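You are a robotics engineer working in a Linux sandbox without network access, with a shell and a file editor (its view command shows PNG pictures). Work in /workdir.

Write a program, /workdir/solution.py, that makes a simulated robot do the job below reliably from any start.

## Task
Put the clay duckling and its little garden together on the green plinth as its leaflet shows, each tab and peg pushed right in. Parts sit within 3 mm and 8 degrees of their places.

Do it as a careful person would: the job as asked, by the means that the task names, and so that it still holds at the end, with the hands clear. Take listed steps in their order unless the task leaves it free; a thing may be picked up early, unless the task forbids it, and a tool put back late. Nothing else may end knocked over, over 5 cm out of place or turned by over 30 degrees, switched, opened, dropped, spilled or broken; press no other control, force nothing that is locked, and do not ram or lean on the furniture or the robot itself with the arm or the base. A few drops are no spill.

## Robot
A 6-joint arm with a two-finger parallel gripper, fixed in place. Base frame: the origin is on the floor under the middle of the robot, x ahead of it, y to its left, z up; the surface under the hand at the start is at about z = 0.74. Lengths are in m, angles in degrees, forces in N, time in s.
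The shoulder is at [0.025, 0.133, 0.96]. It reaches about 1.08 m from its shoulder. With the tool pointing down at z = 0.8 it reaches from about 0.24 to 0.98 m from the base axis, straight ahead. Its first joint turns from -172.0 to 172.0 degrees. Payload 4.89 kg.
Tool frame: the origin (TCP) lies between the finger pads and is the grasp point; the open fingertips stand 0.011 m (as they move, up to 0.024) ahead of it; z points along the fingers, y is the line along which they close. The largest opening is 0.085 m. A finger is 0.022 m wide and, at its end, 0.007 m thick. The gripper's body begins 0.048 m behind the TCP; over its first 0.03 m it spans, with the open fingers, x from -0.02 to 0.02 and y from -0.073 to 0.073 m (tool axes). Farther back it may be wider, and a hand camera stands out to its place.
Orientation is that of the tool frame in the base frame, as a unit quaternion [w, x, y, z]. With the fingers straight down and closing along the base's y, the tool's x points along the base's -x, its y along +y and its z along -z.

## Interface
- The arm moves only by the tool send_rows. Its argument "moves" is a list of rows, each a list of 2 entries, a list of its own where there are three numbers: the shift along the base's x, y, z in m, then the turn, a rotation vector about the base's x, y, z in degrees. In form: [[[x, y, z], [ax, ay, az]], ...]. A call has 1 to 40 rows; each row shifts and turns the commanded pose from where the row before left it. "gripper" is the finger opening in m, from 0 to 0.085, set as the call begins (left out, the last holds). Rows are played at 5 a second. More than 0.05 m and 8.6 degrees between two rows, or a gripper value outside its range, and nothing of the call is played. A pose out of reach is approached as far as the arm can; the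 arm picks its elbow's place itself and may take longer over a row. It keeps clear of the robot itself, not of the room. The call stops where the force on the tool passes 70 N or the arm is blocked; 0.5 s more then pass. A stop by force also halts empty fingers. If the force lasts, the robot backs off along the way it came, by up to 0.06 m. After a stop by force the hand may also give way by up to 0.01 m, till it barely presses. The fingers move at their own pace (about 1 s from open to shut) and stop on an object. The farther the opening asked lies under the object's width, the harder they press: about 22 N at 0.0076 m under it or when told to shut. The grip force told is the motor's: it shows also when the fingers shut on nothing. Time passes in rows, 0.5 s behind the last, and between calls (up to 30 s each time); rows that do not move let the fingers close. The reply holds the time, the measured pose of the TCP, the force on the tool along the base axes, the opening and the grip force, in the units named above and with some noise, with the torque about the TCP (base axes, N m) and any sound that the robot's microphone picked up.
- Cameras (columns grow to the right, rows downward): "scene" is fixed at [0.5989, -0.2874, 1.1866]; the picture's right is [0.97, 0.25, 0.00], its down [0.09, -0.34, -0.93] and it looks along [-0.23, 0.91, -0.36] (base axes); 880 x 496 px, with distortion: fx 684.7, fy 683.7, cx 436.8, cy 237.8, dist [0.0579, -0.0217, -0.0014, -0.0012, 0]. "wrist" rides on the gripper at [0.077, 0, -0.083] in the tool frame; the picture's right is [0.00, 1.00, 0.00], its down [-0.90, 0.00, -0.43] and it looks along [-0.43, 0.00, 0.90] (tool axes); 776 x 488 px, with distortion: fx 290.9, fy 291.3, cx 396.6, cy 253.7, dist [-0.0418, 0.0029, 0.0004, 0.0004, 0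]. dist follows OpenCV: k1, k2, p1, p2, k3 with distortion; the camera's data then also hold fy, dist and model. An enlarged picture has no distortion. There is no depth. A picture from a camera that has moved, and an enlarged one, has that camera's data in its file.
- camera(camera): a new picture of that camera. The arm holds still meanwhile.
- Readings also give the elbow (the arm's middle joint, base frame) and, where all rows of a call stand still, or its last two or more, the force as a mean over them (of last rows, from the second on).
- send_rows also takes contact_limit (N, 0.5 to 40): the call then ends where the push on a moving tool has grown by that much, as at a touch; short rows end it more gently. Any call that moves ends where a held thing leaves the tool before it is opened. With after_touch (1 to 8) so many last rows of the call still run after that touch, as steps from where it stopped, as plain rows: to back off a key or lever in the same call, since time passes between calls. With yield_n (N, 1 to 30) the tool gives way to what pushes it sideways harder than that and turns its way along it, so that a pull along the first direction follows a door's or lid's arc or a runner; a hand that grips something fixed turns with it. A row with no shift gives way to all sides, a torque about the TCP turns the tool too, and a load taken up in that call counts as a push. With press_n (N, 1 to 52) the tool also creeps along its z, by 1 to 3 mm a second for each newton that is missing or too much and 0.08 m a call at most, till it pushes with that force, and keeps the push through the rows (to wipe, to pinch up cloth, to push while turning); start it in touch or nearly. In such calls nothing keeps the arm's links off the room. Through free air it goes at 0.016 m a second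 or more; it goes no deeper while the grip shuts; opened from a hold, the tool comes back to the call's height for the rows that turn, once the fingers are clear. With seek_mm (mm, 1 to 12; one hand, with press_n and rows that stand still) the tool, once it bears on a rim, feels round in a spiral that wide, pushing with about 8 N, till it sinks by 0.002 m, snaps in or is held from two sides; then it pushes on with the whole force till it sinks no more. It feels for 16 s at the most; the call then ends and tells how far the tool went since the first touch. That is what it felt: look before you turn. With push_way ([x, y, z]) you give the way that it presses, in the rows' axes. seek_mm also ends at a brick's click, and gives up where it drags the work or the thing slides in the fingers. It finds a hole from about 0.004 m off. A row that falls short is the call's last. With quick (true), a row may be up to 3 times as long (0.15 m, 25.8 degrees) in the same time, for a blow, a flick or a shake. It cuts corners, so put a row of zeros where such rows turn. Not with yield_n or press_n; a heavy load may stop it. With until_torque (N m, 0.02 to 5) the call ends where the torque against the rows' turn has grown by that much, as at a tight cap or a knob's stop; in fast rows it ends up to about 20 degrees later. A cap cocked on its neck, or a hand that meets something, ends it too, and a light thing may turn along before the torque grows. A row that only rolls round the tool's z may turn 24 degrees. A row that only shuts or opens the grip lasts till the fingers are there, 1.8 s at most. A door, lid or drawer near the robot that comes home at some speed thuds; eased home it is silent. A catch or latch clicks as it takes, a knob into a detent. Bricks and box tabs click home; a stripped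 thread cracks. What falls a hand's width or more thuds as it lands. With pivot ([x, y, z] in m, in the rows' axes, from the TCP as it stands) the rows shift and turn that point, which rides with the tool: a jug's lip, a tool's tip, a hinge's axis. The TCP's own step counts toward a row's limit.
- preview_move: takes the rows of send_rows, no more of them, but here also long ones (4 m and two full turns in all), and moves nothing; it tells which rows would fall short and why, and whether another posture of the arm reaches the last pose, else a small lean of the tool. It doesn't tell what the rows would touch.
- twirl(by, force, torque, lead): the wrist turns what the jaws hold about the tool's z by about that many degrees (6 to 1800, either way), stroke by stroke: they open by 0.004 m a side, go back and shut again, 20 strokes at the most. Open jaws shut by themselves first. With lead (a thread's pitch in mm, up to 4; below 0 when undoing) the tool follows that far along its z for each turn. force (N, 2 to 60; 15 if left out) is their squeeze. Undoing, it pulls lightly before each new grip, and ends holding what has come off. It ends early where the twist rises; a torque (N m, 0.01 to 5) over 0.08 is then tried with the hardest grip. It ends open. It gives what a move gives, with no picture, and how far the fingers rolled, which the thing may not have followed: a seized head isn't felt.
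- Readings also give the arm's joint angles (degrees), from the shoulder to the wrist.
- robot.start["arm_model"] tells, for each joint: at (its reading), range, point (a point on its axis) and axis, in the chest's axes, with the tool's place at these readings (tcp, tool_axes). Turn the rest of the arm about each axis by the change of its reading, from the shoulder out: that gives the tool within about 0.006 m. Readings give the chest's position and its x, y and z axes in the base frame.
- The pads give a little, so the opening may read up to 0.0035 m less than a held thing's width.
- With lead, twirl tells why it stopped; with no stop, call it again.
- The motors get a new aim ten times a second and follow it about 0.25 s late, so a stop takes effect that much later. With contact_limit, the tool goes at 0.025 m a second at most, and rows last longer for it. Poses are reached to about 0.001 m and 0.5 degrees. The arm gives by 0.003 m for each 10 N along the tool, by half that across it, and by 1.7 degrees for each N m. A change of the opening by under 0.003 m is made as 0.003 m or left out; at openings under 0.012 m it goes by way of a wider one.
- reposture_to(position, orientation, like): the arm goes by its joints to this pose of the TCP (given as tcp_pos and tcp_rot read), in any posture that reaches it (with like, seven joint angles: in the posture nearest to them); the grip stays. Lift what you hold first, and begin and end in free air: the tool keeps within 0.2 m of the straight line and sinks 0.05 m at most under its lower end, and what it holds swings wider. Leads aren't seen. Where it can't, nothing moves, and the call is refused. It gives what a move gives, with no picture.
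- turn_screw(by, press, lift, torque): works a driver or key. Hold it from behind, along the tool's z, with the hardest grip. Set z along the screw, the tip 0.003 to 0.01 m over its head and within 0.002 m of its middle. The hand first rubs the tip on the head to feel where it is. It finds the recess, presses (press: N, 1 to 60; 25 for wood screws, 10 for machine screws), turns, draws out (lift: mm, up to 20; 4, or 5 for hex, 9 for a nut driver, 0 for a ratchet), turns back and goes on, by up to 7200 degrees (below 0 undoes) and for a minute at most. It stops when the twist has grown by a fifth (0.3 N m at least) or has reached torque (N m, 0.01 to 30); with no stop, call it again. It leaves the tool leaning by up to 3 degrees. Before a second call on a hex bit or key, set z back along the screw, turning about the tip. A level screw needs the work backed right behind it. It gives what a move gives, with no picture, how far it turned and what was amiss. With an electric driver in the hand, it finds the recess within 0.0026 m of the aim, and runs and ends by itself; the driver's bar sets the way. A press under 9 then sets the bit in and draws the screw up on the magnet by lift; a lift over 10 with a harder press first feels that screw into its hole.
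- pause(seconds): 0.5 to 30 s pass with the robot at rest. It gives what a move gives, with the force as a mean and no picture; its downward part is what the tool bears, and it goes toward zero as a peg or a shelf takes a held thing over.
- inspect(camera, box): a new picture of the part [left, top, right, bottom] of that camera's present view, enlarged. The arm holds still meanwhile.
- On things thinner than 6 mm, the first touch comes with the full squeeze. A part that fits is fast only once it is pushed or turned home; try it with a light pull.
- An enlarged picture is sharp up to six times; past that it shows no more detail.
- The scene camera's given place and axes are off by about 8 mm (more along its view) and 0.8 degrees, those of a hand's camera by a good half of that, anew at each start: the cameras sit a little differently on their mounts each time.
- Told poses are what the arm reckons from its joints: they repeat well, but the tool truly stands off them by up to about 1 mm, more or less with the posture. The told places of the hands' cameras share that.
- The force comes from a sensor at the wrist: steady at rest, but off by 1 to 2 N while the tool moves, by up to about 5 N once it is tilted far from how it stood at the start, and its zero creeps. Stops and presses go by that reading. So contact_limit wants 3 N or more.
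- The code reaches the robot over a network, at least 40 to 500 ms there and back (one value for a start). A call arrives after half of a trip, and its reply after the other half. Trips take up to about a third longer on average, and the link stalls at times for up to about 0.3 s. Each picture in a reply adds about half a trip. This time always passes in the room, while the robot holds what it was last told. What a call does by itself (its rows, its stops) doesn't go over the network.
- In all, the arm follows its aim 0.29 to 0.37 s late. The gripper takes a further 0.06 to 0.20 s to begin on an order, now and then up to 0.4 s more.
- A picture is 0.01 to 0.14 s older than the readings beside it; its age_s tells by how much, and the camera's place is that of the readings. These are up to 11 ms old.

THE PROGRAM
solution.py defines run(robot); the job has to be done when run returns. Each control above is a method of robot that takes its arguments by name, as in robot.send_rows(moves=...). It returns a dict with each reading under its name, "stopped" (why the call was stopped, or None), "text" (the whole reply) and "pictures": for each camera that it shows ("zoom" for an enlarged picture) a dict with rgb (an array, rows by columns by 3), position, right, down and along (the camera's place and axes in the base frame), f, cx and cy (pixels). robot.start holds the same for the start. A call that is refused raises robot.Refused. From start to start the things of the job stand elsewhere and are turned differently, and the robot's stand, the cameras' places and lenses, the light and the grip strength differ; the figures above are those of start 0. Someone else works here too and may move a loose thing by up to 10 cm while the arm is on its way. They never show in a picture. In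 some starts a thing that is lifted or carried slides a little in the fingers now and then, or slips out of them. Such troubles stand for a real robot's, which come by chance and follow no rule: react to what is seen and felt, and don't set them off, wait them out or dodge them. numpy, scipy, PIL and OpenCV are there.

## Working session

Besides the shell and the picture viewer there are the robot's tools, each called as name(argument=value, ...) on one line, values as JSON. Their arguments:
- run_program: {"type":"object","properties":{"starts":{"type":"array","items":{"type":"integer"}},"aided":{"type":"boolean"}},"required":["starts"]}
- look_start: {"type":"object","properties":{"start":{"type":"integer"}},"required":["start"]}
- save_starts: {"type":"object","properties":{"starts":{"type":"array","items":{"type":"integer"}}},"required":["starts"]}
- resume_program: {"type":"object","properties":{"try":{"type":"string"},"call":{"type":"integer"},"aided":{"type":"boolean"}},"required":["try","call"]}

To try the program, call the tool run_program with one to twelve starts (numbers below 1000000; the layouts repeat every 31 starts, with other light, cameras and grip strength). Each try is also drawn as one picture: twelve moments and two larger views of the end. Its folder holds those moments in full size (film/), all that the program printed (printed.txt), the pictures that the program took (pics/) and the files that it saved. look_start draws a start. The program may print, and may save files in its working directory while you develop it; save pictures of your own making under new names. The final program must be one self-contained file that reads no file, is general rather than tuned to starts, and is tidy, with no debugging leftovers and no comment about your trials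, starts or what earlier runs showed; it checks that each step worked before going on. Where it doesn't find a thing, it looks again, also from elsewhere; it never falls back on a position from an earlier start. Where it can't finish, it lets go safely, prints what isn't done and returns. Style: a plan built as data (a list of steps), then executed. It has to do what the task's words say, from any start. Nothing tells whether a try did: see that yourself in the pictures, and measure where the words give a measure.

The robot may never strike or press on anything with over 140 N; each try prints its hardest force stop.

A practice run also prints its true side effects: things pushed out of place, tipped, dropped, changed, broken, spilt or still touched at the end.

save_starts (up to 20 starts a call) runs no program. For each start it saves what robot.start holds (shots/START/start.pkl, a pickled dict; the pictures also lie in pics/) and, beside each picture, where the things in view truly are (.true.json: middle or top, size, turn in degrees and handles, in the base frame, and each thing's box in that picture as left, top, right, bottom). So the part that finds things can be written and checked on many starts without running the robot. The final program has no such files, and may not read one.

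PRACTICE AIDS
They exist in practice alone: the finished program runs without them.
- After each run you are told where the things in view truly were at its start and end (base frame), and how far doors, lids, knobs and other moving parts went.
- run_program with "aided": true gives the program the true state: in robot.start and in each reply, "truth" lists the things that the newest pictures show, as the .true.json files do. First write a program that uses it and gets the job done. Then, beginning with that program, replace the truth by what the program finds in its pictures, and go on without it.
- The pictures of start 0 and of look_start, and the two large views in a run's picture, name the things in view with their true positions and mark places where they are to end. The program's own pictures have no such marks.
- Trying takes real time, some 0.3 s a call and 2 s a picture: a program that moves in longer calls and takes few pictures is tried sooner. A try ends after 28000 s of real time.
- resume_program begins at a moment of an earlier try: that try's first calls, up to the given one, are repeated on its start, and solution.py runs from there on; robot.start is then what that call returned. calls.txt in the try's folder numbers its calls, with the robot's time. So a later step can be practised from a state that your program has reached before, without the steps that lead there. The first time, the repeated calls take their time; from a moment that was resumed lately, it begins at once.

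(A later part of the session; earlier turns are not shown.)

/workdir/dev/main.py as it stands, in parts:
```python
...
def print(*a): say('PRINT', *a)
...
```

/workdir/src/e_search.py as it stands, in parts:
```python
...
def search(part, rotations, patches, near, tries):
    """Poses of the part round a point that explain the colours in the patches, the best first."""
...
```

run_program(starts=[2,4,6,7,8,10,11,13,14,15], aided=true)

```text
start 2: the program ran to its end; ended at 1055 s after 495 calls; force stops 0; side effects: none; picture: runs/015_start2/film.png
truly, at the start (base frame, m): green plinth middle [0.519, 0.617, 0.802], turned -43.0 degrees; duckling foot middle [0.127, 0.668, 0.748], turned -178.0 degrees; duckling foot middle [0.405, 0.966, 0.748], turned -73.0 degrees; clay toadstool middle [0.302, 0.897, 0.762], turned -176.0 degrees; clay tulip middle [0.2, 0.527, 0.747], turned 138.0 degrees; egg ornament middle [0.37, 0.568, 0.76], turned 13.0 degrees; duckling body middle [0.644, 0.423, 0.763], turned -30.0 degrees; duckling wing middle [0.28, 0.839, 0.747], turned 141.0 degrees; duckling wing middle [0.224, 0.802, 0.746], turned 125.0 degrees; duckling tail middle [0.627, 0.527, 0.746], turned -139.0 degrees; bow collar middle [0.468, 0.467, 0.745], turned 90.0 degrees; duckling head middle [0.706, 0.554, 0.758], turned -114.0 degrees; duckling beak middle [0.296, 0.672, 0.745], turned -9.0 degrees; duckling hat middle [0.503, 0.391, 0.751], turned 57.0 degrees; hat bobble middle [0.471, 0.852, 0.752], turned 14.0 degrees; slotted drying block middle [0.333, 0.744, 0.75], turned -45.0 degrees
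truly, at the end (base frame, m): green plinth middle [0.519, 0.617, 0.802], turned -43.0 degrees; duckling foot middle [0.127, 0.668, 0.748], turned -178.0 degrees; duckling foot middle [0.405, 0.966, 0.748], turned -73.0 degrees; clay toadstool middle [0.302, 0.897, 0.762], turned -176.0 degrees; clay tulip middle [0.2, 0.527, 0.747], turned 138.0 degrees; egg ornament middle [0.37, 0.568, 0.76], turned 13.0 degrees; duckling body middle [0.644, 0.423, 0.763], turned -30.0 degrees; duckling wing middle [0.476, 0.318, 0.746], turned -152.0 degrees; duckling tail middle [0.627, 0.527, 0.746], turned -139.0 degrees; bow collar middle [0.468, 0.467, 0.745], turned 90.0 degrees; duckling head middle [0.706, 0.554, 0.758], turned -114.0 degrees; duckling beak middle [0.296, 0.672, 0.745], turned -9.0 degrees; duckling hat middle [0.526, 0.625, 0.864], turned 137.0 degrees; hat bobble middle [0.526, 0.625, 0.879], turned -123.0 degrees; carousel bunny middle [0.693, 0.308, 0.786], turned -45.0 degrees; carousel turtle middle [0.734, 0.344, 0.786], turned -45.0 degrees

start 4: the program ran to its end; ended at 773 s after 387 calls; force stops 0; side effects: none; picture: runs/015_start4/film.png
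truly, at the start (base frame, m): green plinth middle [0.521, 0.564, 0.802], turned -45.0 degrees; duckling foot middle [0.177, 0.707, 0.751], turned 120.0 degrees; duckling foot middle [0.224, 0.627, 0.748], turned 18.0 degrees; clay toadstool middle [0.426, 0.796, 0.762], turned 32.0 degrees; clay tulip middle [0.179, 0.744, 0.747], turned 108.0 degrees; egg ornament middle [0.506, 0.768, 0.76], turned 3.0 degrees; duckling body middle [0.628, 0.484, 0.763], turned -93.0 degrees; duckling wing middle [0.453, 0.877, 0.746], turned -107.0 degrees; duckling wing middle [0.262, 0.803, 0.746], turned 136.0 degrees; duckling tail middle [0.39, 0.468, 0.746], turned -47.0 degrees; bow collar middle [0.434, 0.438, 0.745], turned -57.0 degrees; duckling head middle [0.737, 0.44, 0.758], turned 4.0 degrees; duckling beak middle [0.471, 0.354, 0.745], turned 146.0 degrees; duckling hat middle [0.561, 0.306, 0.751], turned 140.0 degrees; hat bobble middle [0.676, 0.547, 0.752], turned 80.0 degrees; slotted drying block middle [0.334, 0.673, 0.75], turned -45.0 degrees
truly, at the end (base frame, m): green plinth middle [0.521, 0.564, 0.802], turned -45.0 degrees; duckling foot middle [0.177, 0.707, 0.751], turned 120.0 degrees; duckling foot middle [0.224, 0.627, 0.748], turned 18.0 degrees; clay toadstool middle [0.426, 0.796, 0.762], turned 32.0 degrees; clay tulip middle [0.179, 0.744, 0.747], turned 108.0 degrees; egg ornament middle [0.506, 0.768, 0.76], turned 3.0 degrees; duckling body middle [0.628, 0.484, 0.763], turned -93.0 degrees; duckling wing middle [0.441, 0.272, 0.746], turned -162.0 degrees; duckling tail middle [0.39, 0.468, 0.746], turned -47.0 degrees; bow collar middle [0.434, 0.438, 0.745], turned -57.0 degrees; duckling head middle [0.737, 0.44, 0.758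], turned 4.0 degrees; duckling beak middle [0.471, 0.354, 0.745], turned 146.0 degrees; duckling hat middle [0.529, 0.57, 0.864], turned 135.0 degrees; hat bobble middle [0.528, 0.571, 0.879], turned -114.0 degrees; carousel bunny middle [0.693, 0.237, 0.786], turned -45.0 degrees; carousel turtle middle [0.734, 0.273, 0.786], turned -45.0 degrees

start 6: the program ran to its end; ended at 955 s after 488 calls; force stops 0; side effects: none; picture: runs/015_start6/film.png
truly, at the start (base frame, m): green plinth middle [0.471, 0.585, 0.802], turned -68.0 degrees; duckling foot middle [0.175, 0.773, 0.751], turned 3.0 degrees; duckling foot middle [0.283, 0.548, 0.748], turned -100.0 degrees; clay toadstool middle [0.315, 0.503, 0.762], turned -138.0 degrees; clay tulip middle [0.241, 0.482, 0.747], turned -113.0 degrees; egg ornament middle [0.357, 0.53, 0.76], turned 82.0 degrees; duckling body middle [0.392, 0.478, 0.763], turned 145.0 degrees; duckling wing middle [0.143, 0.498, 0.746], turned -96.0 degrees; duckling wing middle [0.347, 0.941, 0.746], turned 32.0 degrees; duckling tail middle [0.095, 0.612, 0.746], turned 18.0 degrees; bow collar middle [0.52, 0.365, 0.745], turned 63.0 degrees; duckling head middle [0.607, 0.457, 0.758], turned -142.0 degrees; duckling beak middle [0.531, 0.462, 0.745], turned -28.0 degrees; duckling hat middle [0.31, 0.434, 0.751], turned 135.0 degrees; hat bobble middle [0.239, 0.823, 0.752], turned -24.0 degrees; slotted drying block middle [0.263, 0.673, 0.75], turned -45.0 degrees
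truly, at the end (base frame, m): green plinth middle [0.471, 0.585, 0.802], turned -68.0 degrees; duckling foot middle [0.175, 0.773, 0.751], turned 3.0 degrees; duckling foot middle [0.283, 0.548, 0.748], turned -100.0 degrees; clay toadstool middle [0.315, 0.503, 0.762], turned -138.0 degrees; clay tulip middle [0.241, 0.482, 0.747], turned -113.0 degrees; egg ornament middle [0.357, 0.53, 0.76], turned 82.0 degrees; duckling body middle [0.392, 0.478, 0.763], turned 145.0 degrees; duckling wing middle [0.143, 0.498, 0.746], turned -96.0 degrees; duckling wing middle [0.288, 0.359, 0.746], turned -136.0 degrees; duckling tail middle [0.095, 0.612, 0.746], turned 18.0 degrees; bow collar middle [0.52, 0.365, 0.745], turned 63.0 degrees; duckling head middle [0.607, 0.457, 0.758], turned -142.0 degrees; duckling beak middle [0.531, 0.462, 0.745], turned -28.0 degrees; duckling hat middle [0.481, 0.589, 0.864], turned -67.0 degrees; hat bobble middle [0.48, 0.589, 0.879], turned -105.0 degrees; carousel bunny middle [0.623, 0.237, 0.786], turned -45.0 degrees

start 7: the program ran to its end; ended at 902 s after 460 calls; force stops 0; side effects: none; picture: runs/015_start7/film.png
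truly, at the start (base frame, m): green plinth middle [0.562, 0.525, 0.802], turned -44.0 degrees; duckling foot middle [0.276, 0.532, 0.748], turned -11.0 degrees; duckling foot middle [0.529, 0.738, 0.748], turned -55.0 degrees; clay toadstool middle [0.572, 0.674, 0.762], turned 58.0 degrees; clay tulip middle [0.344, 0.807, 0.747], turned 22.0 degrees; egg ornament middle [0.441, 0.691, 0.754], turned 21.0 degrees; duckling body middle [0.657, 0.358, 0.763], turned -149.0 degrees; duckling wing middle [0.528, 0.866, 0.746], turned -17.0 degrees; duckling wing middle [0.439, 0.87, 0.746], turned 176.0 degrees; duckling tail middle [0.17, 0.615, 0.746], turned 108.0 degrees; bow collar middle [0.482, 0.24, 0.745], turned 10.0 degrees; duckling head middle [0.458, 0.388, 0.758], turned 158.0 degrees; duckling beak middle [0.654, 0.618, 0.745], turned -84.0 degrees; duckling hat middle [0.711, 0.447, 0.751], turned -33.0 degrees; hat bobble middle [0.518, 0.447, 0.752], turned 169.0 degrees; slotted drying block middle [0.369, 0.638, 0.75], turned -45.0 degrees
truly, at the end (base frame, m): green plinth middle [0.562, 0.525, 0.802], turned -44.0 degrees; duckling foot middle [0.276, 0.532, 0.748], turned -11.0 degrees; duckling foot middle [0.529, 0.738, 0.748], turned -55.0 degrees; clay toadstool middle [0.572, 0.674, 0.762], turned 58.0 degrees; clay tulip middle [0.344, 0.807, 0.747], turned 22.0 degrees; egg ornament middle [0.441, 0.691, 0.754], turned 21.0 degrees; duckling body middle [0.657, 0.358, 0.763], turned -149.0 degrees; duckling wing middle [0.528, 0.866, 0.746], turned -17.0 degrees; duckling wing middle [0.31, 0.41, 0.746], turned -137.0 degrees; duckling tail middle [0.17, 0.615, 0.746], turned 108.0 degrees; bow collar middle [0.482, 0.24, 0.745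], turned 10.0 degrees; duckling head middle [0.458, 0.388, 0.758], turned 158.0 degrees; duckling beak middle [0.654, 0.618, 0.745], turned -84.0 degrees; duckling hat middle [0.57, 0.532, 0.864], turned 136.0 degrees; hat bobble middle [0.569, 0.532, 0.879], turned -136.0 degrees; slotted drying block middle [0.369, 0.638, 0.75], turned -45.0 degrees

start 8: the program ran to its end; ended at 966 s after 490 calls; force stops 0; side effects: none; picture: runs/015_start8/film.png
truly, at the start (base frame, m): green plinth middle [0.676, 0.458, 0.802], turned 46.0 degrees; duckling foot middle [0.512, 0.553, 0.748], turned 158.0 degrees; duckling foot middle [0.538, 0.919, 0.748], turned 118.0 degrees; clay toadstool middle [0.3, 0.764, 0.762], turned -162.0 degrees; clay tulip middle [0.601, 0.683, 0.747], turned 18.0 degrees; egg ornament middle [0.709, 0.588, 0.76], turned 38.0 degrees; duckling body middle [0.417, 0.366, 0.763], turned 123.0 degrees; duckling wing middle [0.425, 0.758, 0.746], turned 42.0 degrees; duckling wing middle [0.523, 0.395, 0.747], turned 139.0 degrees; duckling tail middle [0.336, 0.579, 0.747], turned -148.0 degrees; bow collar middle [0.823, 0.496, 0.745], turned 59.0 degrees; duckling head middle [0.625, 0.608, 0.758], turned 57.0 degrees; duckling beak middle [0.277, 0.684, 0.745], turned -28.0 degrees; duckling hat middle [0.765, 0.556, 0.751], turned 158.0 degrees; hat bobble middle [0.655, 0.692, 0.752], turned 132.0 degrees
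truly, at the end (base frame, m): green plinth middle [0.676, 0.458, 0.802], turned 46.0 degrees; duckling foot middle [0.512, 0.553, 0.748], turned 158.0 degrees; duckling foot middle [0.538, 0.919, 0.748], turned 118.0 degrees; clay toadstool middle [0.3, 0.764, 0.762], turned -162.0 degrees; clay tulip middle [0.601, 0.683, 0.747], turned 18.0 degrees; egg ornament middle [0.709, 0.588, 0.76], turned 38.0 degrees; duckling body middle [0.417, 0.366, 0.763], turned 123.0 degrees; duckling wing middle [0.425, 0.758, 0.746], turned 42.0 degrees; duckling wing middle [0.542, 0.246, 0.747], turned -156.0 degrees; duckling tail middle [0.336, 0.579, 0.747], turned -148.0 degrees; bow collar middle [0.823, 0.496, 0.745], turned 59.0 degrees; duckling head middle [0.625, 0.608, 0.758], turned 57.0 degrees; duckling beak middle [0.277, 0.684, 0.745], turned -28.0 degrees; duckling hat middle [0.669, 0.465, 0.864], turned -134.0 degrees; hat bobble middle [0.669, 0.465, 0.879], turned 83.0 degrees; carousel bunny middle [0.764, 0.237, 0.786], turned -45.0 degrees

start 10: the program ran to its end; ended at 954 s after 499 calls; force stops 0; side effects: none; picture: runs/015_start10/film.png
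truly, at the start (base frame, m): green plinth middle [0.529, 0.531, 0.802], turned -46.0 degrees; duckling foot middle [0.395, 0.524, 0.748], turned 106.0 degrees; duckling foot middle [0.581, 0.893, 0.748], turned 110.0 degrees; clay toadstool middle [0.254, 0.681, 0.762], turned -112.0 degrees; clay tulip middle [0.658, 0.484, 0.747], turned 155.0 degrees; egg ornament middle [0.702, 0.617, 0.76], turned -22.0 degrees; duckling body middle [0.745, 0.527, 0.763], turned -37.0 degrees; duckling wing middle [0.654, 0.579, 0.746], turned 3.0 degrees; duckling wing middle [0.603, 0.619, 0.746], turned 93.0 degrees; duckling tail middle [0.61, 0.702, 0.746], turned 86.0 degrees; bow collar middle [0.647, 0.332, 0.745], turned -6.0 degrees; duckling head middle [0.572, 0.29, 0.758], turned -177.0 degrees; duckling beak middle [0.337, 0.575, 0.745], turned -110.0 degrees; duckling hat middle [0.472, 0.396, 0.751], turned 107.0 degrees; hat bobble middle [0.581, 0.771, 0.752], turned 126.0 degrees
truly, at the end (base frame, m): green plinth middle [0.529, 0.531, 0.802], turned -46.0 degrees; duckling foot middle [0.395, 0.524, 0.748], turned 106.0 degrees; duckling foot middle [0.581, 0.893, 0.748], turned 110.0 degrees; clay toadstool middle [0.254, 0.681, 0.762], turned -112.0 degrees; clay tulip middle [0.658, 0.484, 0.747], turned 155.0 degrees; egg ornament middle [0.702, 0.617, 0.76], turned -22.0 degrees; duckling body middle [0.745, 0.527, 0.763], turned -37.0 degrees; duckling wing middle [0.654, 0.579, 0.746], turned 3.0 degrees; duckling wing middle [0.427, 0.36, 0.746], turned -165.0 degrees; duckling tail middle [0.61, 0.702, 0.746], turned 86.0 degrees; bow collar middle [0.647, 0.332, 0.745], turned -6.0 degrees; duckling head middle [0.572, 0.29, 0.758],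 turned -177.0 degrees; duckling beak middle [0.337, 0.575, 0.745], turned -110.0 degrees; duckling hat middle [0.536, 0.537, 0.864], turned 134.0 degrees; hat bobble middle [0.536, 0.537, 0.879], turned -83.0 degrees; carousel bunny middle [0.764, 0.237, 0.786], turned -45.0 degrees

start 11: the program ran to its end; ended at 1003 s after 499 calls; force stops 0; side effects: none; picture: runs/015_start11/film.png
truly, at the start (base frame, m): green plinth middle [0.475, 0.546, 0.802], turned 46.0 degrees; duckling foot middle [0.29, 0.575, 0.748], turned 107.0 degrees; duckling foot middle [0.419, 0.92, 0.748], turned 135.0 degrees; clay toadstool middle [0.232, 0.823, 0.762], turned 161.0 degrees; clay tulip middle [0.481, 0.693, 0.747], turned 129.0 degrees; egg ornament middle [0.359, 0.491, 0.76], turned -11.0 degrees; duckling body middle [0.662, 0.413, 0.763], turned 28.0 degrees; duckling wing middle [0.196, 0.625, 0.747], turned -159.0 degrees; duckling wing middle [0.561, 0.716, 0.746], turned -43.0 degrees; duckling tail middle [0.166, 0.746, 0.747], turned 146.0 degrees; bow collar middle [0.675, 0.531, 0.745], turned -65.0 degrees; duckling head middle [0.628, 0.583, 0.758], turned 134.0 degrees; duckling beak middle [0.578, 0.637, 0.745], turned -15.0 degrees; duckling hat middle [0.458, 0.344, 0.751], turned -17.0 degrees; hat bobble middle [0.298, 0.893, 0.752], turned 116.0 degrees; slotted drying block middle [0.298, 0.709, 0.75], turned -45.0 degrees
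truly, at the end (base frame, m): green plinth middle [0.475, 0.546, 0.802], turned 46.0 degrees; duckling foot middle [0.29, 0.575, 0.748], turned 107.0 degrees; duckling foot middle [0.419, 0.92, 0.748], turned 135.0 degrees; clay toadstool middle [0.232, 0.823, 0.762], turned 161.0 degrees; clay tulip middle [0.481, 0.693, 0.747], turned 129.0 degrees; egg ornament middle [0.359, 0.491, 0.76], turned -11.0 degrees; duckling body middle [0.662, 0.413, 0.763], turned 28.0 degrees; duckling wing middle [0.379, 0.339, 0.747], turned 37.0 degrees; duckling wing middle [0.561, 0.716, 0.746], turned -43.0 degrees; duckling tail middle [0.166, 0.746, 0.747], turned 146.0 degrees; bow collar middle [0.675, 0.531, 0.745], turned -65.0 degrees; duckling head middle [0.628, 0.583, 0.758], turned 134.0 degrees; duckling beak middle [0.578, 0.637, 0.745], turned -15.0 degrees; duckling hat middle [0.469, 0.552, 0.864], turned -135.0 degrees; hat bobble middle [0.469, 0.552, 0.879], turned 145.0 degrees; carousel bunny middle [0.658, 0.272, 0.786], turned -45.0 degrees

start 13: the program ran to its end; ended at 953 s after 523 calls; force stops 0; side effects: none; picture: runs/015_start13/film.png
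truly, at the start (base frame, m): green plinth middle [0.455, -0.376, 0.802], turned 86.0 degrees; duckling foot middle [0.725, -0.335, 0.749], turned -149.0 degrees; duckling foot middle [0.513, -0.191, 0.748], turned 66.0 degrees; clay toadstool middle [0.907, -0.388, 0.762], turned 135.0 degrees; clay tulip middle [0.697, -0.478, 0.747], turned -149.0 degrees; egg ornament middle [0.588, -0.432, 0.76], turned 45.0 degrees; duckling body middle [0.509, -0.529, 0.763], turned 14.0 degrees; duckling wing middle [0.659, -0.127, 0.747], turned -96.0 degrees; duckling wing middle [0.798, -0.236, 0.746], turned -14.0 degrees; duckling tail middle [0.568, -0.195, 0.746], turned 64.0 degrees; bow collar middle [0.473, -0.672, 0.745], turned 5.0 degrees; duckling head middle [0.624, -0.487, 0.758], turned 105.0 degrees; duckling beak middle [0.758, -0.156, 0.745], turned 61.0 degrees; duckling hat middle [0.353, -0.571, 0.751], turned 57.0 degrees; hat bobble middle [0.601, -0.607, 0.752], turned -38.0 degrees; carousel bunny middle [0.237, -0.623, 0.786], turned -135.0 degrees
truly, at the end (base frame, m): green plinth middle [0.455, -0.376, 0.802], turned 86.0 degrees; duckling foot middle [0.725, -0.335, 0.749], turned -149.0 degrees; duckling foot middle [0.513, -0.191, 0.748], turned 66.0 degrees; clay toadstool middle [0.907, -0.388, 0.762], turned 135.0 degrees; clay tulip middle [0.697, -0.478, 0.747], turned -149.0 degrees; egg ornament middle [0.588, -0.432, 0.76], turned 45.0 degrees; duckling body middle [0.509, -0.529, 0.763], turned 14.0 degrees; duckling wing middle [0.246, -0.402, 0.746], turned 109.0 degrees; duckling wing middle [0.798, -0.236, 0.746], turned -14.0 degrees; duckling tail middle [0.568, -0.195, 0.746], turned 64.0 degrees; bow collar middle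 [0.473, -0.672, 0.745], turned 5.0 degrees; duckling head middle [0.624, -0.487, 0.758], turned 105.0 degrees; duckling beak middle [0.758, -0.156, 0.745], turned 61.0 degrees; duckling hat middle [0.445, -0.375, 0.864], turned 87.0 degrees; hat bobble middle [0.445, -0.376, 0.879], turned 110.0 degrees; carousel bunny middle [0.237, -0.623, 0.786], turned -135.0 degrees

start 14: the program ran to its end; ended at 838 s after 429 calls; force stops 0; side effects: none; picture: runs/015_start14/film.png
truly, at the start (base frame, m): green plinth middle [0.545, 0.446, 0.802], turned -49.0 degrees; duckling foot middle [0.352, 0.488, 0.748], turned -3.0 degrees; duckling foot middle [0.463, 0.375, 0.748], turned -118.0 degrees; clay toadstool middle [0.196, 0.724, 0.762], turned -94.0 degrees; clay tulip middle [0.504, 0.608, 0.747], turned -155.0 degrees; egg ornament middle [0.368, 0.445, 0.76], turned 54.0 degrees; duckling body middle [0.349, 0.262, 0.763], turned 38.0 degrees; duckling wing middle [0.233, 0.361, 0.746], turned -60.0 degrees; duckling wing middle [0.258, 0.809, 0.746], turned -57.0 degrees; duckling tail middle [0.424, 0.797, 0.746], turned -68.0 degrees; bow collar middle [0.353, 0.365, 0.745], turned -27.0 degrees; duckling head middle [0.618, 0.3, 0.758], turned 168.0 degrees; duckling beak middle [0.461, 0.533, 0.745], turned -165.0 degrees; duckling hat middle [0.748, 0.409, 0.751], turned -120.0 degrees; hat bobble middle [0.142, 0.688, 0.752], turned -153.0 degrees; carousel bunny middle [0.623, 0.166, 0.786], turned -45.0 degrees
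truly, at the end (base frame, m): green plinth middle [0.545, 0.446, 0.802], turned -49.0 degrees; duckling foot middle [0.352, 0.488, 0.748], turned -3.0 degrees; duckling foot middle [0.463, 0.375, 0.748], turned -118.0 degrees; clay toadstool middle [0.196, 0.724, 0.762], turned -94.0 degrees; clay tulip middle [0.504, 0.608, 0.747], turned -155.0 degrees; egg ornament middle [0.368, 0.445, 0.76], turned 54.0 degrees; duckling body middle [0.349, 0.262, 0.763], turned 38.0 degrees; duckling wing middle [0.204, 0.374, 0.747], turned 160.0 degrees; duckling wing middle [0.275, 0.802, 0.747], turned -97.0 degrees; duckling tail middle [0.424, 0.797, 0.746], turned -68.0 degrees; bow collar middle [0.353, 0.365, 0.745], turned -27.0 degrees; duckling head middle [0.618, 0.3, 0.758], turned 168.0 degrees; duckling beak middle [0.461, 0.533, 0.745], turned -165.0 degrees; duckling hat middle [0.553, 0.452, 0.864], turned 134.0 degrees; hat bobble middle [0.553, 0.452, 0.879], turned -38.0 degrees; slotted drying block middle [0.263, 0.602, 0.75], turned -45.0 degrees

start 15: the program ran to its end; ended at 973 s after 467 calls; force stops 0; side effects: none; picture: runs/015_start15/film.png
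truly, at the start (base frame, m): green plinth middle [0.585, 0.604, 0.802], turned -42.0 degrees; duckling foot middle [0.243, 0.686, 0.748], turned -9.0 degrees; duckling foot middle [0.446, 0.529, 0.748], turned -63.0 degrees; clay toadstool middle [0.453, 0.942, 0.762], turned 10.0 degrees; clay tulip middle [0.338, 0.506, 0.747], turned -178.0 degrees; egg ornament middle [0.471, 0.883, 0.76], turned 87.0 degrees; duckling body middle [0.694, 0.402, 0.763], turned 1.0 degrees; duckling wing middle [0.493, 0.495, 0.747], turned -72.0 degrees; duckling wing middle [0.518, 0.527, 0.746], turned -32.0 degrees; duckling tail middle [0.682, 0.673, 0.747], turned -65.0 degrees; bow collar middle [0.785, 0.448, 0.745], turned 67.0 degrees; duckling head middle [0.484, 0.404, 0.758], turned -129.0 degrees; duckling beak middle [0.71, 0.522, 0.745], turned -159.0 degrees; duckling hat middle [0.564, 0.475, 0.751], turned 132.0 degrees; hat bobble middle [0.755, 0.571, 0.752], turned 117.0 degrees
truly, at the end (base frame, m): green plinth middle [0.585, 0.604, 0.802], turned -42.0 degrees; duckling foot middle [0.243, 0.686, 0.748], turned -9.0 degrees; duckling foot middle [0.446, 0.529, 0.748], turned -63.0 degrees; clay toadstool middle [0.453, 0.942, 0.762], turned 10.0 degrees; clay tulip middle [0.338, 0.506, 0.747], turned -178.0 degrees; egg ornament middle [0.471, 0.883, 0.76], turned 87.0 degrees; duckling body middle [0.694, 0.402, 0.763], turned 1.0 degrees; duckling wing middle [0.533, 0.252, 0.746], turned -170.0 degrees; duckling wing middle [0.518, 0.527, 0.746], turned -32.0 degrees; duckling tail middle [0.682, 0.673, 0.747], turned -65.0 degrees; bow collar middle [0.785, 0.448, 0.745], turned 67.0 degrees; duckling head middle [0.484, 0.404, 0.758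], turned -129.0 degrees; duckling beak middle [0.71, 0.522, 0.745], turned -159.0 degrees; duckling hat middle [0.592, 0.611, 0.864], turned 138.0 degrees; hat bobble middle [0.592, 0.611, 0.879], turned -108.0 degrees; slotted drying block middle [0.394, 0.719, 0.75], turned -44.0 degrees
```

```bash
cd /workdir; tail -qn1 runs/015_start*/log.txt | sed -E 's/\.[0-9]+//g'; grep -h PRINT runs/015_start*/log.txt | sort | uniq -c | sort -rn | head; cat > /tmp/x.py <<'E'
import re,glob
rows=[]
for f in sorted(glob.glob('/workdir/runs/015_start*/log.txt')):
    L=[l.strip() for l in open(f) if l.startswith('EXP') or 'see_hold' in l or 'Traceback' in l]
    cur=None
    for l in L:
        l=re.sub(r'\s+',' ',l).replace('[ ','[').replace(' ]',']')
        if re.match(r'EXP [A-Z] ',l): cur=[l[4:],f.split('start')[1][:2].strip('/')]; rows.append(cur)
        elif cur is not None and len(cur)<4:
            if 'see_hold' in l: m=re.search(r'(True|False) wing (s\S+).* r\[(.*)\]$',l); cur.append(f'{m[1][0]} {m[2]} r{[round(float(x)) for x in m[3].split()]}')
            else: cur.append(l[4:32])
for r in sorted(rows): print(re.sub(r'edge at \[(\S+) \S+ (\S+)\]',lambda m:'x%.0f z%.1f'%(float(m[1]),float(m[2])),re.sub(r'up\[(\S+) (\S+) (\S+)\]',lambda m:'up(%.2f,%.2f)'%(float(m[1])*(1 if float(m[2])>0 else -1),float(m[3])),' '.join(r))).replace('setback the wing has turned ','TURN').replace('lifted ',''))
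E
python3 /tmp/x.py
```

```text
time 954 wall {'inspect': 138, 'send_rows': 1358} cpu 118 rss 205
time 1002 wall {'inspect': 156, 'send_rows': 1369} cpu 113 rss 208
time 953 wall {'inspect': 152, 'send_rows': 1355} cpu 100 rss 209
time 837 wall {'inspect': 137, 'send_rows': 1173} cpu 106 rss 207
time 972 wall {'inspect': 164, 'send_rows': 1314} cpu 122 rss 213
time 1054 wall {'inspect': 164, 'send_rows': 1394} cpu 171 rss 205
time 772 wall {'inspect': 137, 'send_rows': 1044} cpu 85 rss 208
time 955 wall {'inspect': 153, 'send_rows': 1298} cpu 96 rss 207
time 901 wall {'inspect': 152, 'send_rows': 1220} cpu 89 rss 204
time 965 wall {'inspect': 165, 'send_rows': 1299} cpu 104 rss 203
A up(-0.18,0.15) skew10 lean24 spare0.1 x-6 z-4.3 w22.2 op22.0 10 T s0.70 r[1, -1, 0] op22.0
A up(-0.22,0.13) skew13 lean22 spare-0.3 x-5 z-4.3 w22.0 op22.0 14 T s0.67 r[-2, -1, 0] op22.0
A up(-0.22,0.13) skew13 lean22 spare0.6 x4 z-3.2 w22.0 op22.0 11 T s0.58 r[2, 0, 0] op22.0
A up(-0.23,0.13) skew13 lean23 spare0.2 x4 z-3.2 w22.0 op21.9 7 T s0.75 r[2, 0, -1] op21.9
A up(-0.23,0.12) skew14 lean22 spare0.1 x-4 z-3.2 w22.0 op22.4 8 T s0.52 r[-1, 0, 0] op22.4
A up(0.30,0.11) skew15 lean28 spare-0.7 x-5 z-1.6 w21.8 op21.6 2 T s0.59 r[0, 0, 0] op21.6
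A up(0.30,0.12) skew15 lean21 spare-0.1 x-5 z-1.6 w21.8 op21.5 4 T s0.63 r[0, 1, 0] op21.5
A up(0.30,0.12) skew15 lean21 spare-0.1 x-5 z-2.4 w21.8 op21.6 11 T s0.52 r[0, 1, 0] op21.6
A up(0.30,0.12) skew15 lean21 spare-0.2 x-5 z-2.4 w21.8 op21.5 4 T s0.48 r[-1, 2, -2] op21.5
A up(0.30,0.13) skew15 lean22 spare-0.2 x-5 z-2.4 w21.8 op21.7 6 T s0.48 r[-1, 2, -2] op21.7
A up(0.31,0.12) skew18 lean21 spare-0.2 x4 z-2.4 w21.5 op21.7 15 T s0.64 r[-1, 0, 0] op21.7
A up(0.31,0.12) skew18 lean21 spare-0.2 x4 z-2.4 w21.5 op21.5 10 T s0.68 r[0, 0, 0] op21.5
A up(0.31,0.12) skew18 lean21 spare-0.4 x-5 z-3.2 w21.5 op21.6 8 T s0.60 r[0, -1, 0] op21.6
A up(0.31,0.12) skew18 lean21 spare0.3 x-4 z-2.4 w21.5 op21.6 7 T s0.60 r[0, 0, 0] op21.6
A up(0.31,0.11) skew18 lean28 spare0.2 x-7 z-2.4 w21.5 op21.7 6 T s0.65 r[0, 1, 0] op21.7
B up(-0.17,0.15) skew7 lean24 spare0.6 x4 z-3.2 w22.4 op22.5 10 T s0.66 r[0, 0, 0] op22.5
B up(-0.18,0.14) skew7 lean24 spare-0.2 x-4 z-3.2 w22.4 op22.4 15 T s0.62 r[0, -1, 0] op22.4
B up(-0.20,0.14) skew7 lean23 spare0.2 x-4 z-3.2 w22.4 op22.3 14 T s0.78 r[-1, 0, 0] op22.3
B up(-0.21,0.13) skew7 lean23 spare-0.4 x4 z-3.2 w22.4 op22.5 4 T s0.57 r[-1, 1, 2] op22.5
B up(-0.21,0.14) skew8 lean24 spare-0.3 x7 z-3.2 w22.4 op22.4 11 T s0.63 r[1, 0, 0] op22.4
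B up(-0.22,0.13) skew7 lean22 spare-0.3 x7 z-3.2 w22.4 op22.4 8 T s0.60 r[2, 1, 0] op22.4
B up(-0.22,0.14) skew7 lean24 spare-0.1 x-4 z-2.4 w22.4 op22.5 7 T s0.67 r[-2, 0, 0] op22.5
B up(-0.22,0.14) skew7 lean24 spare-0.3 x7 z-3.2 w22.4 op22.3 14 T s0.69 r[1, 0, 0] op22.3
B up(-0.23,0.13) skew7 lean22 spare-0.2 x4 z-2.4 w22.4 op22.5 10 T s0.69 r[2, 0, 0] op22.5
B up(-0.23,0.12) skew7 lean21 spare-0.3 x4 z-2.4 w22.4 op22.4 8 T s0.59 r[2, 1, 0] op22.4
B up(-0.24,0.12) skew7 lean22 spare-0.5 x4 z-3.2 w22.4 op22.5 7 T s0.66 r[3, 1, -1] op22.5
B up(-0.24,0.13) skew7 lean22 spare-0.3 x7 z-3.2 w22.4 op22.3 6 T s0.58 r[3, 2, -1] op22.3
B up(-0.26,0.07) skew7 lean23 spare-1.8 x7 z-2.4 w22.4 op20.0 13 F s0.26 r[0, 0, 0] TURN
B up(-0.26,0.09) skew7 lean25 spare-1.2 x7 z-2.4 w22.4 op20.4 11 F s0.19 r[0, 0, 0] TURN
B up(-0.26,0.09) skew7 lean25 spare-1.6 x7 z-2.4 w22.4 op20.5 2 F s0.07 r[0, 0, 0] TURN
B up(0.30,0.12) skew7 lean22 spare-1.2 x4 z-1.6 w22.4 op22.0 10 T s0.66 r[2, 0, 0] op22.0
B up(0.30,0.11) skew7 lean20 spare-1.0 x4 z-1.6 w22.4 op12.8 11 F s0.12 r[0, 0, 0] TURN
B up(0.30,0.12) skew7 lean21 spare-1.2 x4 z-1.6 w22.4 op22.0 14 T s0.59 r[0, 0, 0] op22.0
B up(0.30,0.12) skew7 lean21 spare-1.3 x4 z-1.6 w22.4 op21.9 8 T s0.62 r[0, 0, 0] op21.9
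B up(0.30,0.12) skew7 lean21 spare-1.5 x4 z-1.6 w22.4 op22.7 15 T s0.69 r[-1, 0, 0] op22.7
B up(0.31,0.12) skew7 lean21 spare-1.4 x4 z-1.6 w22.4 op22.3 6 T s0.60 r[0, 0, 0] op22.3
B up(0.31,0.12) skew7 lean22 spare-1.3 x-4 z-1.6 w22.4 op22.4 15 T s0.65 r[0, 0, 0] op22.4
B up(0.31,0.12) skew8 lean21 spare-1.3 x4 z-1.6 w22.4 op22.0 4 T s0.61 r[0, 0, 0] op22.0
B up(0.31,0.12) skew8 lean21 spare-1.3 x4 z-1.6 w22.4 op22.3 6 T s0.59 r[0, 0, 0] op22.3
B up(0.31,0.12) skew8 lean21 spare-1.7 x4 z-1.6 w22.4 op22.0 4 T s0.59 r[0, 0, 0] op22.0
B up(0.31,0.11) skew8 lean20 spare-1.0 x4 z-1.6 w22.4 op22.8 7 T s0.67 r[-1, 0, 0] op22.8
C up(-0.16,0.15) skew0 lean25 spare-0.5 x6 z-3.2 w22.6 op22.8 13 T s0.53 r[0, 0, 0] op22.8
C up(-0.18,0.14) skew0 lean24 spare-0.3 x4 z-2.4 w22.6 op22.8 7 T s0.66 r[2, 0, 0] op22.8
C up(-0.22,0.13) skew0 lean23 spare-0.6 x4 z-1.6 w22.6 op22.4 11 T s0.68 r[5, 0, -1] op22.4
C up(-0.23,0.13) skew0 lean22 spare-0.5 x4 z-1.6 w22.6 op22.5 7 T s0.61 r[3, 1, 0] op22.5
C up(-0.23,0.13) skew0 lean22 spare-0.8 x6 z-2.4 w22.6 op22.5 10 setback the arm was stopped 
C up(-0.23,0.13) skew0 lean23 spare-0.5 x6 z-1.6 w22.6 op22.0 10 T s0.66 r[5, 0, 0] op22.0
C up(-0.23,0.13) skew0 lean23 spare-0.5 x6 z-1.6 w22.6 op22.3 6 T s0.60 r[5, 1, 1] op22.3
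C up(-0.23,0.12) skew0 lean21 spare-0.5 x6 z-1.6 w22.6 op12.8 8 F s0.04 r[0, 0, 0] TURN
C up(-0.23,0.13) skew0 lean23 spare-0.5 x-6 z-1.6 w22.6 op22.0 14 T s0.57 r[-2, -1, 0] op22.0
C up(-0.24,0.13) skew0 lean22 spare-0.7 x6 z-1.6 w22.6 op22.0 4 T s0.60 r[6, 0, -1] op22.0
C up(-0.26,0.09) skew0 lean26 spare-1.7 x-6 z-1.6 w22.6 op20.4 11 setback the arm was stopped 
C up(-0.26,0.10) skew0 lean26 spare-1.4 x-6 z-1.6 w22.6 op18.0 2 setback the arm was stopped 
C up(-0.26,0.10) skew0 lean26 spare-1.8 x6 z-1.6 w22.6 op32.0 11 setback the fingers missed t
C up(0.29,0.12) skew0 lean21 spare-2.2 x6 z-1.6 w22.6 op27.3 2 setback the fingers met some
C up(0.30,0.12) skew0 lean21 spare-1.5 x6 z-1.6 w22.6 op9.5 15 setback the arm was stopped 
C up(0.30,0.12) skew0 lean22 spare-1.9 x6 z-1.6 w22.6 op26.9 15 setback the fingers missed t
C up(0.30,0.12) skew0 lean22 spare-1.9 x6 z-1.6 w22.6 op26.9 8 setback the fingers missed t
C up(0.30,0.13) skew0 lean23 spare-1.6 x6 z-1.6 w22.6 op7.7 8 setback the arm was stopped 
C up(0.31,0.11) skew0 lean21 spare-1.7 x6 z-1.6 w22.6 op26.7 14 setback the fingers missed t
C up(0.31,0.12) skew0 lean21 spare-1.4 x6 z-1.6 w22.6 op26.7 14 setback the fingers missed t
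C up(0.31,0.12) skew0 lean21 spare-2.0 x6 z-1.6 w22.6 op26.7 4 setback the fingers missed t
C up(0.31,0.12) skew0 lean21 spare-2.2 x6 z-1.6 w22.6 op26.7 4 setback the fingers missed t
C up(0.31,0.12) skew0 lean22 spare-1.5 x6 z-1.6 w22.6 op26.7 6 setback the fingers missed t
C up(0.31,0.12) skew0 lean22 spare-1.5 x6 z-1.6 w22.6 op26.7 7 setback the fingers missed t
C up(0.31,0.12) skew0 lean22 spare-1.6 x6 z-1.6 w22.6 op26.7 10 setback the fingers missed t
C up(0.31,0.12) skew0 lean22 spare-2.0 x6 z-1.6 w22.6 op26.9 15 setback the fingers missed t
D up(-0.23,0.13) skew15 lean15 spare0.3 x-22 z-3.3 w9.9 op9.5 10 F s0.31 r[0, 0, 0] TURN
D up(-0.23,0.12) skew15 lean14 spare-0.2 x-22 z-4.3 w9.9 op9.3 7 F s0.33 r[0, 0, 0] TURN
D up(-0.23,0.13) skew15 lean15 spare-0.3 x-22 z-3.3 w9.9 op9.6 14 F s0.28 r[0, 0, 0] TURN
D up(-0.23,0.13) skew15 lean15 spare0.2 x-22 z-3.3 w9.9 op9.5 4 F s0.22 r[0, 0, 0] TURN
D up(-0.24,0.12) skew15 lean14 spare-0.3 x-22 z-4.2 w9.9 op9.6 14 F s0.34 r[0, 0, 0] TURN
D up(-0.26,0.09) skew15 lean10 spare-0.3 x-22 z-3.7 w9.9 op9.7 13 F s0.40 r[0, 0, 0] TURN
D up(-0.26,0.09) skew15 lean11 spare-0.1 x22 z-3.8 w9.9 op9.6 11 T s0.73 r[1, -1, 0] op9.6
D up(-0.26,0.10) skew15 lean12 spare0.1 x-22 z-2.8 w9.9 op9.7 13 F s0.35 r[0, 0, 0] TURN
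D up(-0.27,0.09) skew15 lean11 spare-0.2 x-22 z-3.8 w9.9 op9.7 2 T s0.45 r[0, 1, -2] op9.7
D up(0.28,0.12) skew15 lean14 spare0.3 x22 z-3.2 w9.9 op9.5 10 T s0.80 r[0, 0, 0] op9.5
D up(0.29,0.14) skew15 lean46 spare-0.9 x22 z-11.8 w9.9 op9.6 6 T s0.54 r[0, 0, 0] op9.6
D up(0.30,0.12) skew15 lean14 spare-0.0 x22 z-3.1 w9.9 op9.6 7 T s0.72 r[-3, 0, 0] op9.6
D up(0.30,0.12) skew15 lean14 spare-0.2 x22 z-3.2 w9.9 op9.2 11 T s0.46 r[-6, 2, -1] op9.2
D up(0.30,0.12) skew18 lean14 spare0.3 x-22 z-2.5 w9.9 op9.5 4 F s0.15 r[0, 0, 0] TURN
D up(0.30,0.12) skew15 lean14 spare-0.2 x-22 z-3.1 w9.9 op9.6 6 F s0.29 r[0, 0, 0] TURN
D up(0.30,0.12) skew15 lean14 spare0.2 x22 z-3.2 w9.9 op9.5 10 T s0.75 r[-2, -2, 0] op9.5
D up(0.31,0.12) skew15 lean14 spare-0.1 x22 z-3.2 w9.9 op9.6 6 setback the arm was stopped 
D up(0.31,0.12) skew15 lean14 spare-0.3 x22 z-3.2 w9.9 op9.5 15 T s0.71 r[-3, 0, 0] op9.5
D up(0.31,0.12) skew15 lean14 spare-0.4 x22 z-3.1 w9.9 op9.5 15 T s0.78 r[-2, 0, 0] op9.5
D up(0.31,0.12) skew15 lean14 spare-0.4 x22 z-3.2 w9.9 op9.2 8 T s0.63 r[-7, 1, 1] op9.2
D up(0.31,0.12) skew15 lean14 spare0.0 x22 z-3.2 w9.9 op9.6 7 T s0.76 r[-1, 0, 0] op9.6
D up(0.31,0.12) skew15 lean14 spare0.2 x22 z-2.4 w9.9 op9.2 8 T s0.53 r[-5, -1, 0] op9.2
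D up(0.31,0.12) skew18 lean13 spare-0.3 x-22 z-3.2 w10.0 op9.5 15 F s0.21 r[0, 0, 0] TURN
D up(0.31,0.13) skew15 lean15 spare-0.5 x22 z-3.3 w9.9 op9.5 8 T s0.67 r[-5, 0, 1] op9.2
D up(0.32,0.11) skew22 lean13 spare0.1 x22 z-1.1 w10.0 op9.3 14 F s0.43 r[0, 0, 0] TURN
E up(-0.22,0.13) skew87 lean15 spare0.8 x11 z-4.2 w45.9 op45.5 10 T s0.76 r[-1, 1, -1] op45.5
E up(-0.22,0.14) skew86 lean16 spare0.3 x11 z-4.3 w45.9 op45.5 14 T s0.81 r[0, 1, 0] op45.5
E up(-0.24,0.12) skew89 lean14 spare-0.0 x11 z-4.0 w45.9 op45.5 15 T s0.72 r[0, 2, 0] op45.5
E up(-0.26,0.08) skew90 lean9 spare-0.0 x-11 z-3.4 w46.0 op45.5 13 T s0.54 r[0, 0, 0] op45.5
E up(0.30,0.12) skew84 lean14 spare0.3 x-10 z-3.2 w45.9 op45.6 6 T s0.58 r[0, 0, 0] op45.6
E up(0.32,0.12) skew84 lean13 spare0.1 x-10 z-3.0 w46.0 op45.5 4 T s0.57 r[-1, 1, -1] op45.5
F up(-0.20,-0.12) skew7 lean31 spare-0.4 x-7 z-2.4 w22.4 op22.3 13 T s0.64 r[0, 0, 0] op22.3
F up(-0.20,-0.12) skew7 lean31 spare-0.6 x-7 z-2.4 w22.4 op22.4 15 T s0.62 r[0, 0, 0] op22.4
F up(-0.20,-0.12) skew7 lean31 spare-0.7 x-7 z-2.4 w22.4 op22.4 15 T s0.71 r[0, 0, 0] op22.4
F up(-0.20,-0.12) skew7 lean46 spare-0.3 x-8 z-3.2 w22.4 op22.3 6 T s0.48 r[0, -1, 0] op22.3
F up(-0.20,-0.12) skew7 lean46 spare0.1 x-9 z-4.3 w22.4 op22.3 6 T s0.66 r[0, -1, -1] op22.3
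F up(0.09,-0.22) skew7 lean34 spare-0.4 x-7 z-4.3 w22.4 op22.9 2 T s0.45 r[0, 1, 0] op22.9
F up(0.10,-0.21) skew6 lean36 spare-0.0 x-7 z-4.3 w22.5 op22.5 10 T s0.66 r[0, 0, 0] op22.5
F up(0.10,-0.21) skew6 lean36 spare0.3 x-7 z-4.3 w22.5 op22.3 6 T s0.56 r[1, -1, 0] op22.3
F up(0.10,-0.21) skew7 lean36 spare0.0 x-7 z-4.3 w22.4 op22.9 6 T s0.65 r[0, 0, 0] op22.9
F up(0.10,-0.21) skew8 lean36 spare-0.2 x-7 z-4.3 w22.4 op22.3 14 T s0.66 r[-1, 0, 0] op22.3
F up(0.10,-0.22) skew0 lean35 spare-0.7 x-8 z-3.2 w22.6 op22.8 13 T s0.54 r[1, 0, 0] op22.8
F up(0.10,-0.22) skew6 lean35 spare0.2 x-7 z-4.3 w22.5 op22.8 11 T s0.61 r[0, 0, 0] op22.8
F up(0.10,-0.23) skew6 lean33 spare-0.4 x-7 z-4.3 w22.5 op22.0 2 T s0.64 r[1, 0, 1] op22.0
F up(0.10,-0.20) skew6 lean37 spare0.1 x-7 z-4.3 w22.5 op22.8 11 T s0.56 r[0, 0, 1] op22.8
F up(0.11,-0.21) skew0 lean36 spare-0.2 x-8 z-3.2 w22.6 op22.5 10 T s0.61 r[2, 0, -1] op22.5
F up(0.11,-0.21) skew0 lean36 spare-0.5 x-8 z-4.3 w22.6 op22.5 10 T s0.60 r[2, 0, -1] op22.5
X up(-0.08,-0.21) skew-1 lean-1 spare1.0 x-0 z-4.3 w22.5 op22.4 2 T s0.69 r[0, 0, -1] op22.4
X up(-0.08,-0.21) skew-1 lean-1 spare1.2 x1 z-4.3 w22.5 op22.3 13 T s0.59 r[-1, 0, 0] op22.3
X up(-0.08,-0.21) skew-1 lean-1 spare1.3 x0 z-4.3 w22.5 op22.3 13 T s0.72 r[0, 0, 0] op22.3
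X up(-0.08,-0.22) skew-1 lean-1 spare1.7 x0 z-4.3 w22.5 op22.4 2 T s0.70 r[1, 0, 0] op22.4
X up(-0.09,-0.21) skew-1 lean-1 spare1.7 x0 z-4.3 w22.5 op22.4 11 T s0.66 r[0, 0, 0] op22.4
X up(-0.09,-0.22) skew-1 lean-1 spare0.9 x0 z-4.3 w22.5 op22.4 2 T s0.68 r[2, 0, 0] op22.4
X up(-0.09,-0.22) skew-1 lean-1 spare1.6 x-0 z-4.3 w22.5 op22.4 2 T s0.60 r[0, 0, 0] op22.4
X up(-0.09,-0.20) skew-1 lean-1 spare0.6 x-0 z-4.3 w22.5 op22.3 13 T s0.60 r[0, -1, -1] op22.3
X up(-0.09,-0.20) skew-1 lean-1 spare0.7 x-0 z-4.3 w22.5 op22.3 13 T s0.58 r[0, 0, 0] op22.3
X up(-0.09,-0.20) skew-1 lean-1 spare0.7 x-0 z-4.3 w22.5 op22.3 13 T s0.58 r[1, -2, -1] op22.3
X up(0.10,-0.21) skew-1 lean-1 spare1.3 x-0 z-4.3 w22.5 op22.8 7 T s0.60 r[0, 0, 0] op22.8
X up(0.10,-0.22) skew-1 lean-1 spare1.6 x-1 z-4.3 w22.5 op22.8 11 T s0.58 r[0, 0, 1] op22.8
X up(0.10,-0.23) skew-1 lean-1 spare0.7 x-0 z-4.3 w22.5 op22.4 2 T s0.66 r[-1, 0, 0] op22.4
X up(0.10,-0.23) skew-1 lean-1 spare1.0 x-0 z-4.3 w22.5 op22.4 2 T s0.69 r[-1, -1, 0] op22.4
X up(0.10,-0.20) skew-1 lean-1 spare0.9 x-0 z-4.3 w22.5 op22.8 8 T s0.54 r[0, 0, 0] op22.8
X up(0.10,-0.20) skew-1 lean-1 spare0.9 x0 z-4.3 w22.5 op22.8 8 T s0.62 r[-1, 0, 0] op22.8
X up(0.10,-0.20) skew-1 lean-1 spare1.1 x0 z-4.3 w22.5 op22.8 11 T s0.57 r[1, 0, 0] op22.8
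X up(0.10,-0.20) skew-1 lean-1 spare1.1 x1 z-4.3 w22.4 op22.4 8 T s0.61 r[0, 0, 0] op22.4
X up(0.10,-0.20) skew-1 lean-1 spare1.2 x1 z-4.3 w22.4 op22.7 15 T s0.81 r[0, 0, 0] op22.7
X up(0.11,-0.21) skew-1 lean-1 spare1.3 x-1 z-4.3 w22.4 op22.4 8 T s0.58 r[-1, 1, 0] op22.4
X up(0.11,-0.21) skew-1 lean-1 spare1.4 x0 z-4.3 w22.5 op22.7 15 T s0.69 r[-1, 0, 0] op22.7
X up(0.11,-0.21) skew-1 lean-1 spare1.6 x0 z-4.3 w22.5 op22.8 7 T s0.66 r[0, 3, 0] op22.8
X up(0.11,-0.22) skew-1 lean-1 spare0.5 x0 z-4.3 w22.5 op22.3 13 T s0.62 r[1, 0, 0] op22.3
X up(0.11,-0.20) skew-1 lean-1 spare0.8 x0 z-4.3 w22.5 op22.3 13 T s0.79 r[-1, 0, 0] op22.3
X up(0.29,0.11) skew-1 lean-1 spare0.8 x-2 z4.8 w45.8 op45.2 14 setback the arm was stopped 
X up(0.29,0.11) skew-1 lean-1 spare1.2 x17 z-3.3 w46.0 op45.5 2 T s0.72 r[0, 0, 0] op45.5
X up(0.29,0.12) skew-1 lean-1 spare0.7 x16 z-3.2 w45.4 op28.4 2 setback the arm was stopped 
X up(0.29,0.12) skew-1 lean-1 spare1.6 x18 z-5.0 w45.9 op45.5 4 T s0.60 r[1, 1, 0] op45.5
X up(0.30,0.12) skew-1 lean-1 spare-0.6 x7 z-3.2 w21.8 op21.6 7 T s0.66 r[0, 0, 0] op21.6
X up(0.31,0.13) skew-1 lean-1 spare-0.4 x-0 z-2.4 w21.8 op21.6 13 T s0.64 r[-1, 0, 0] op21.6
```

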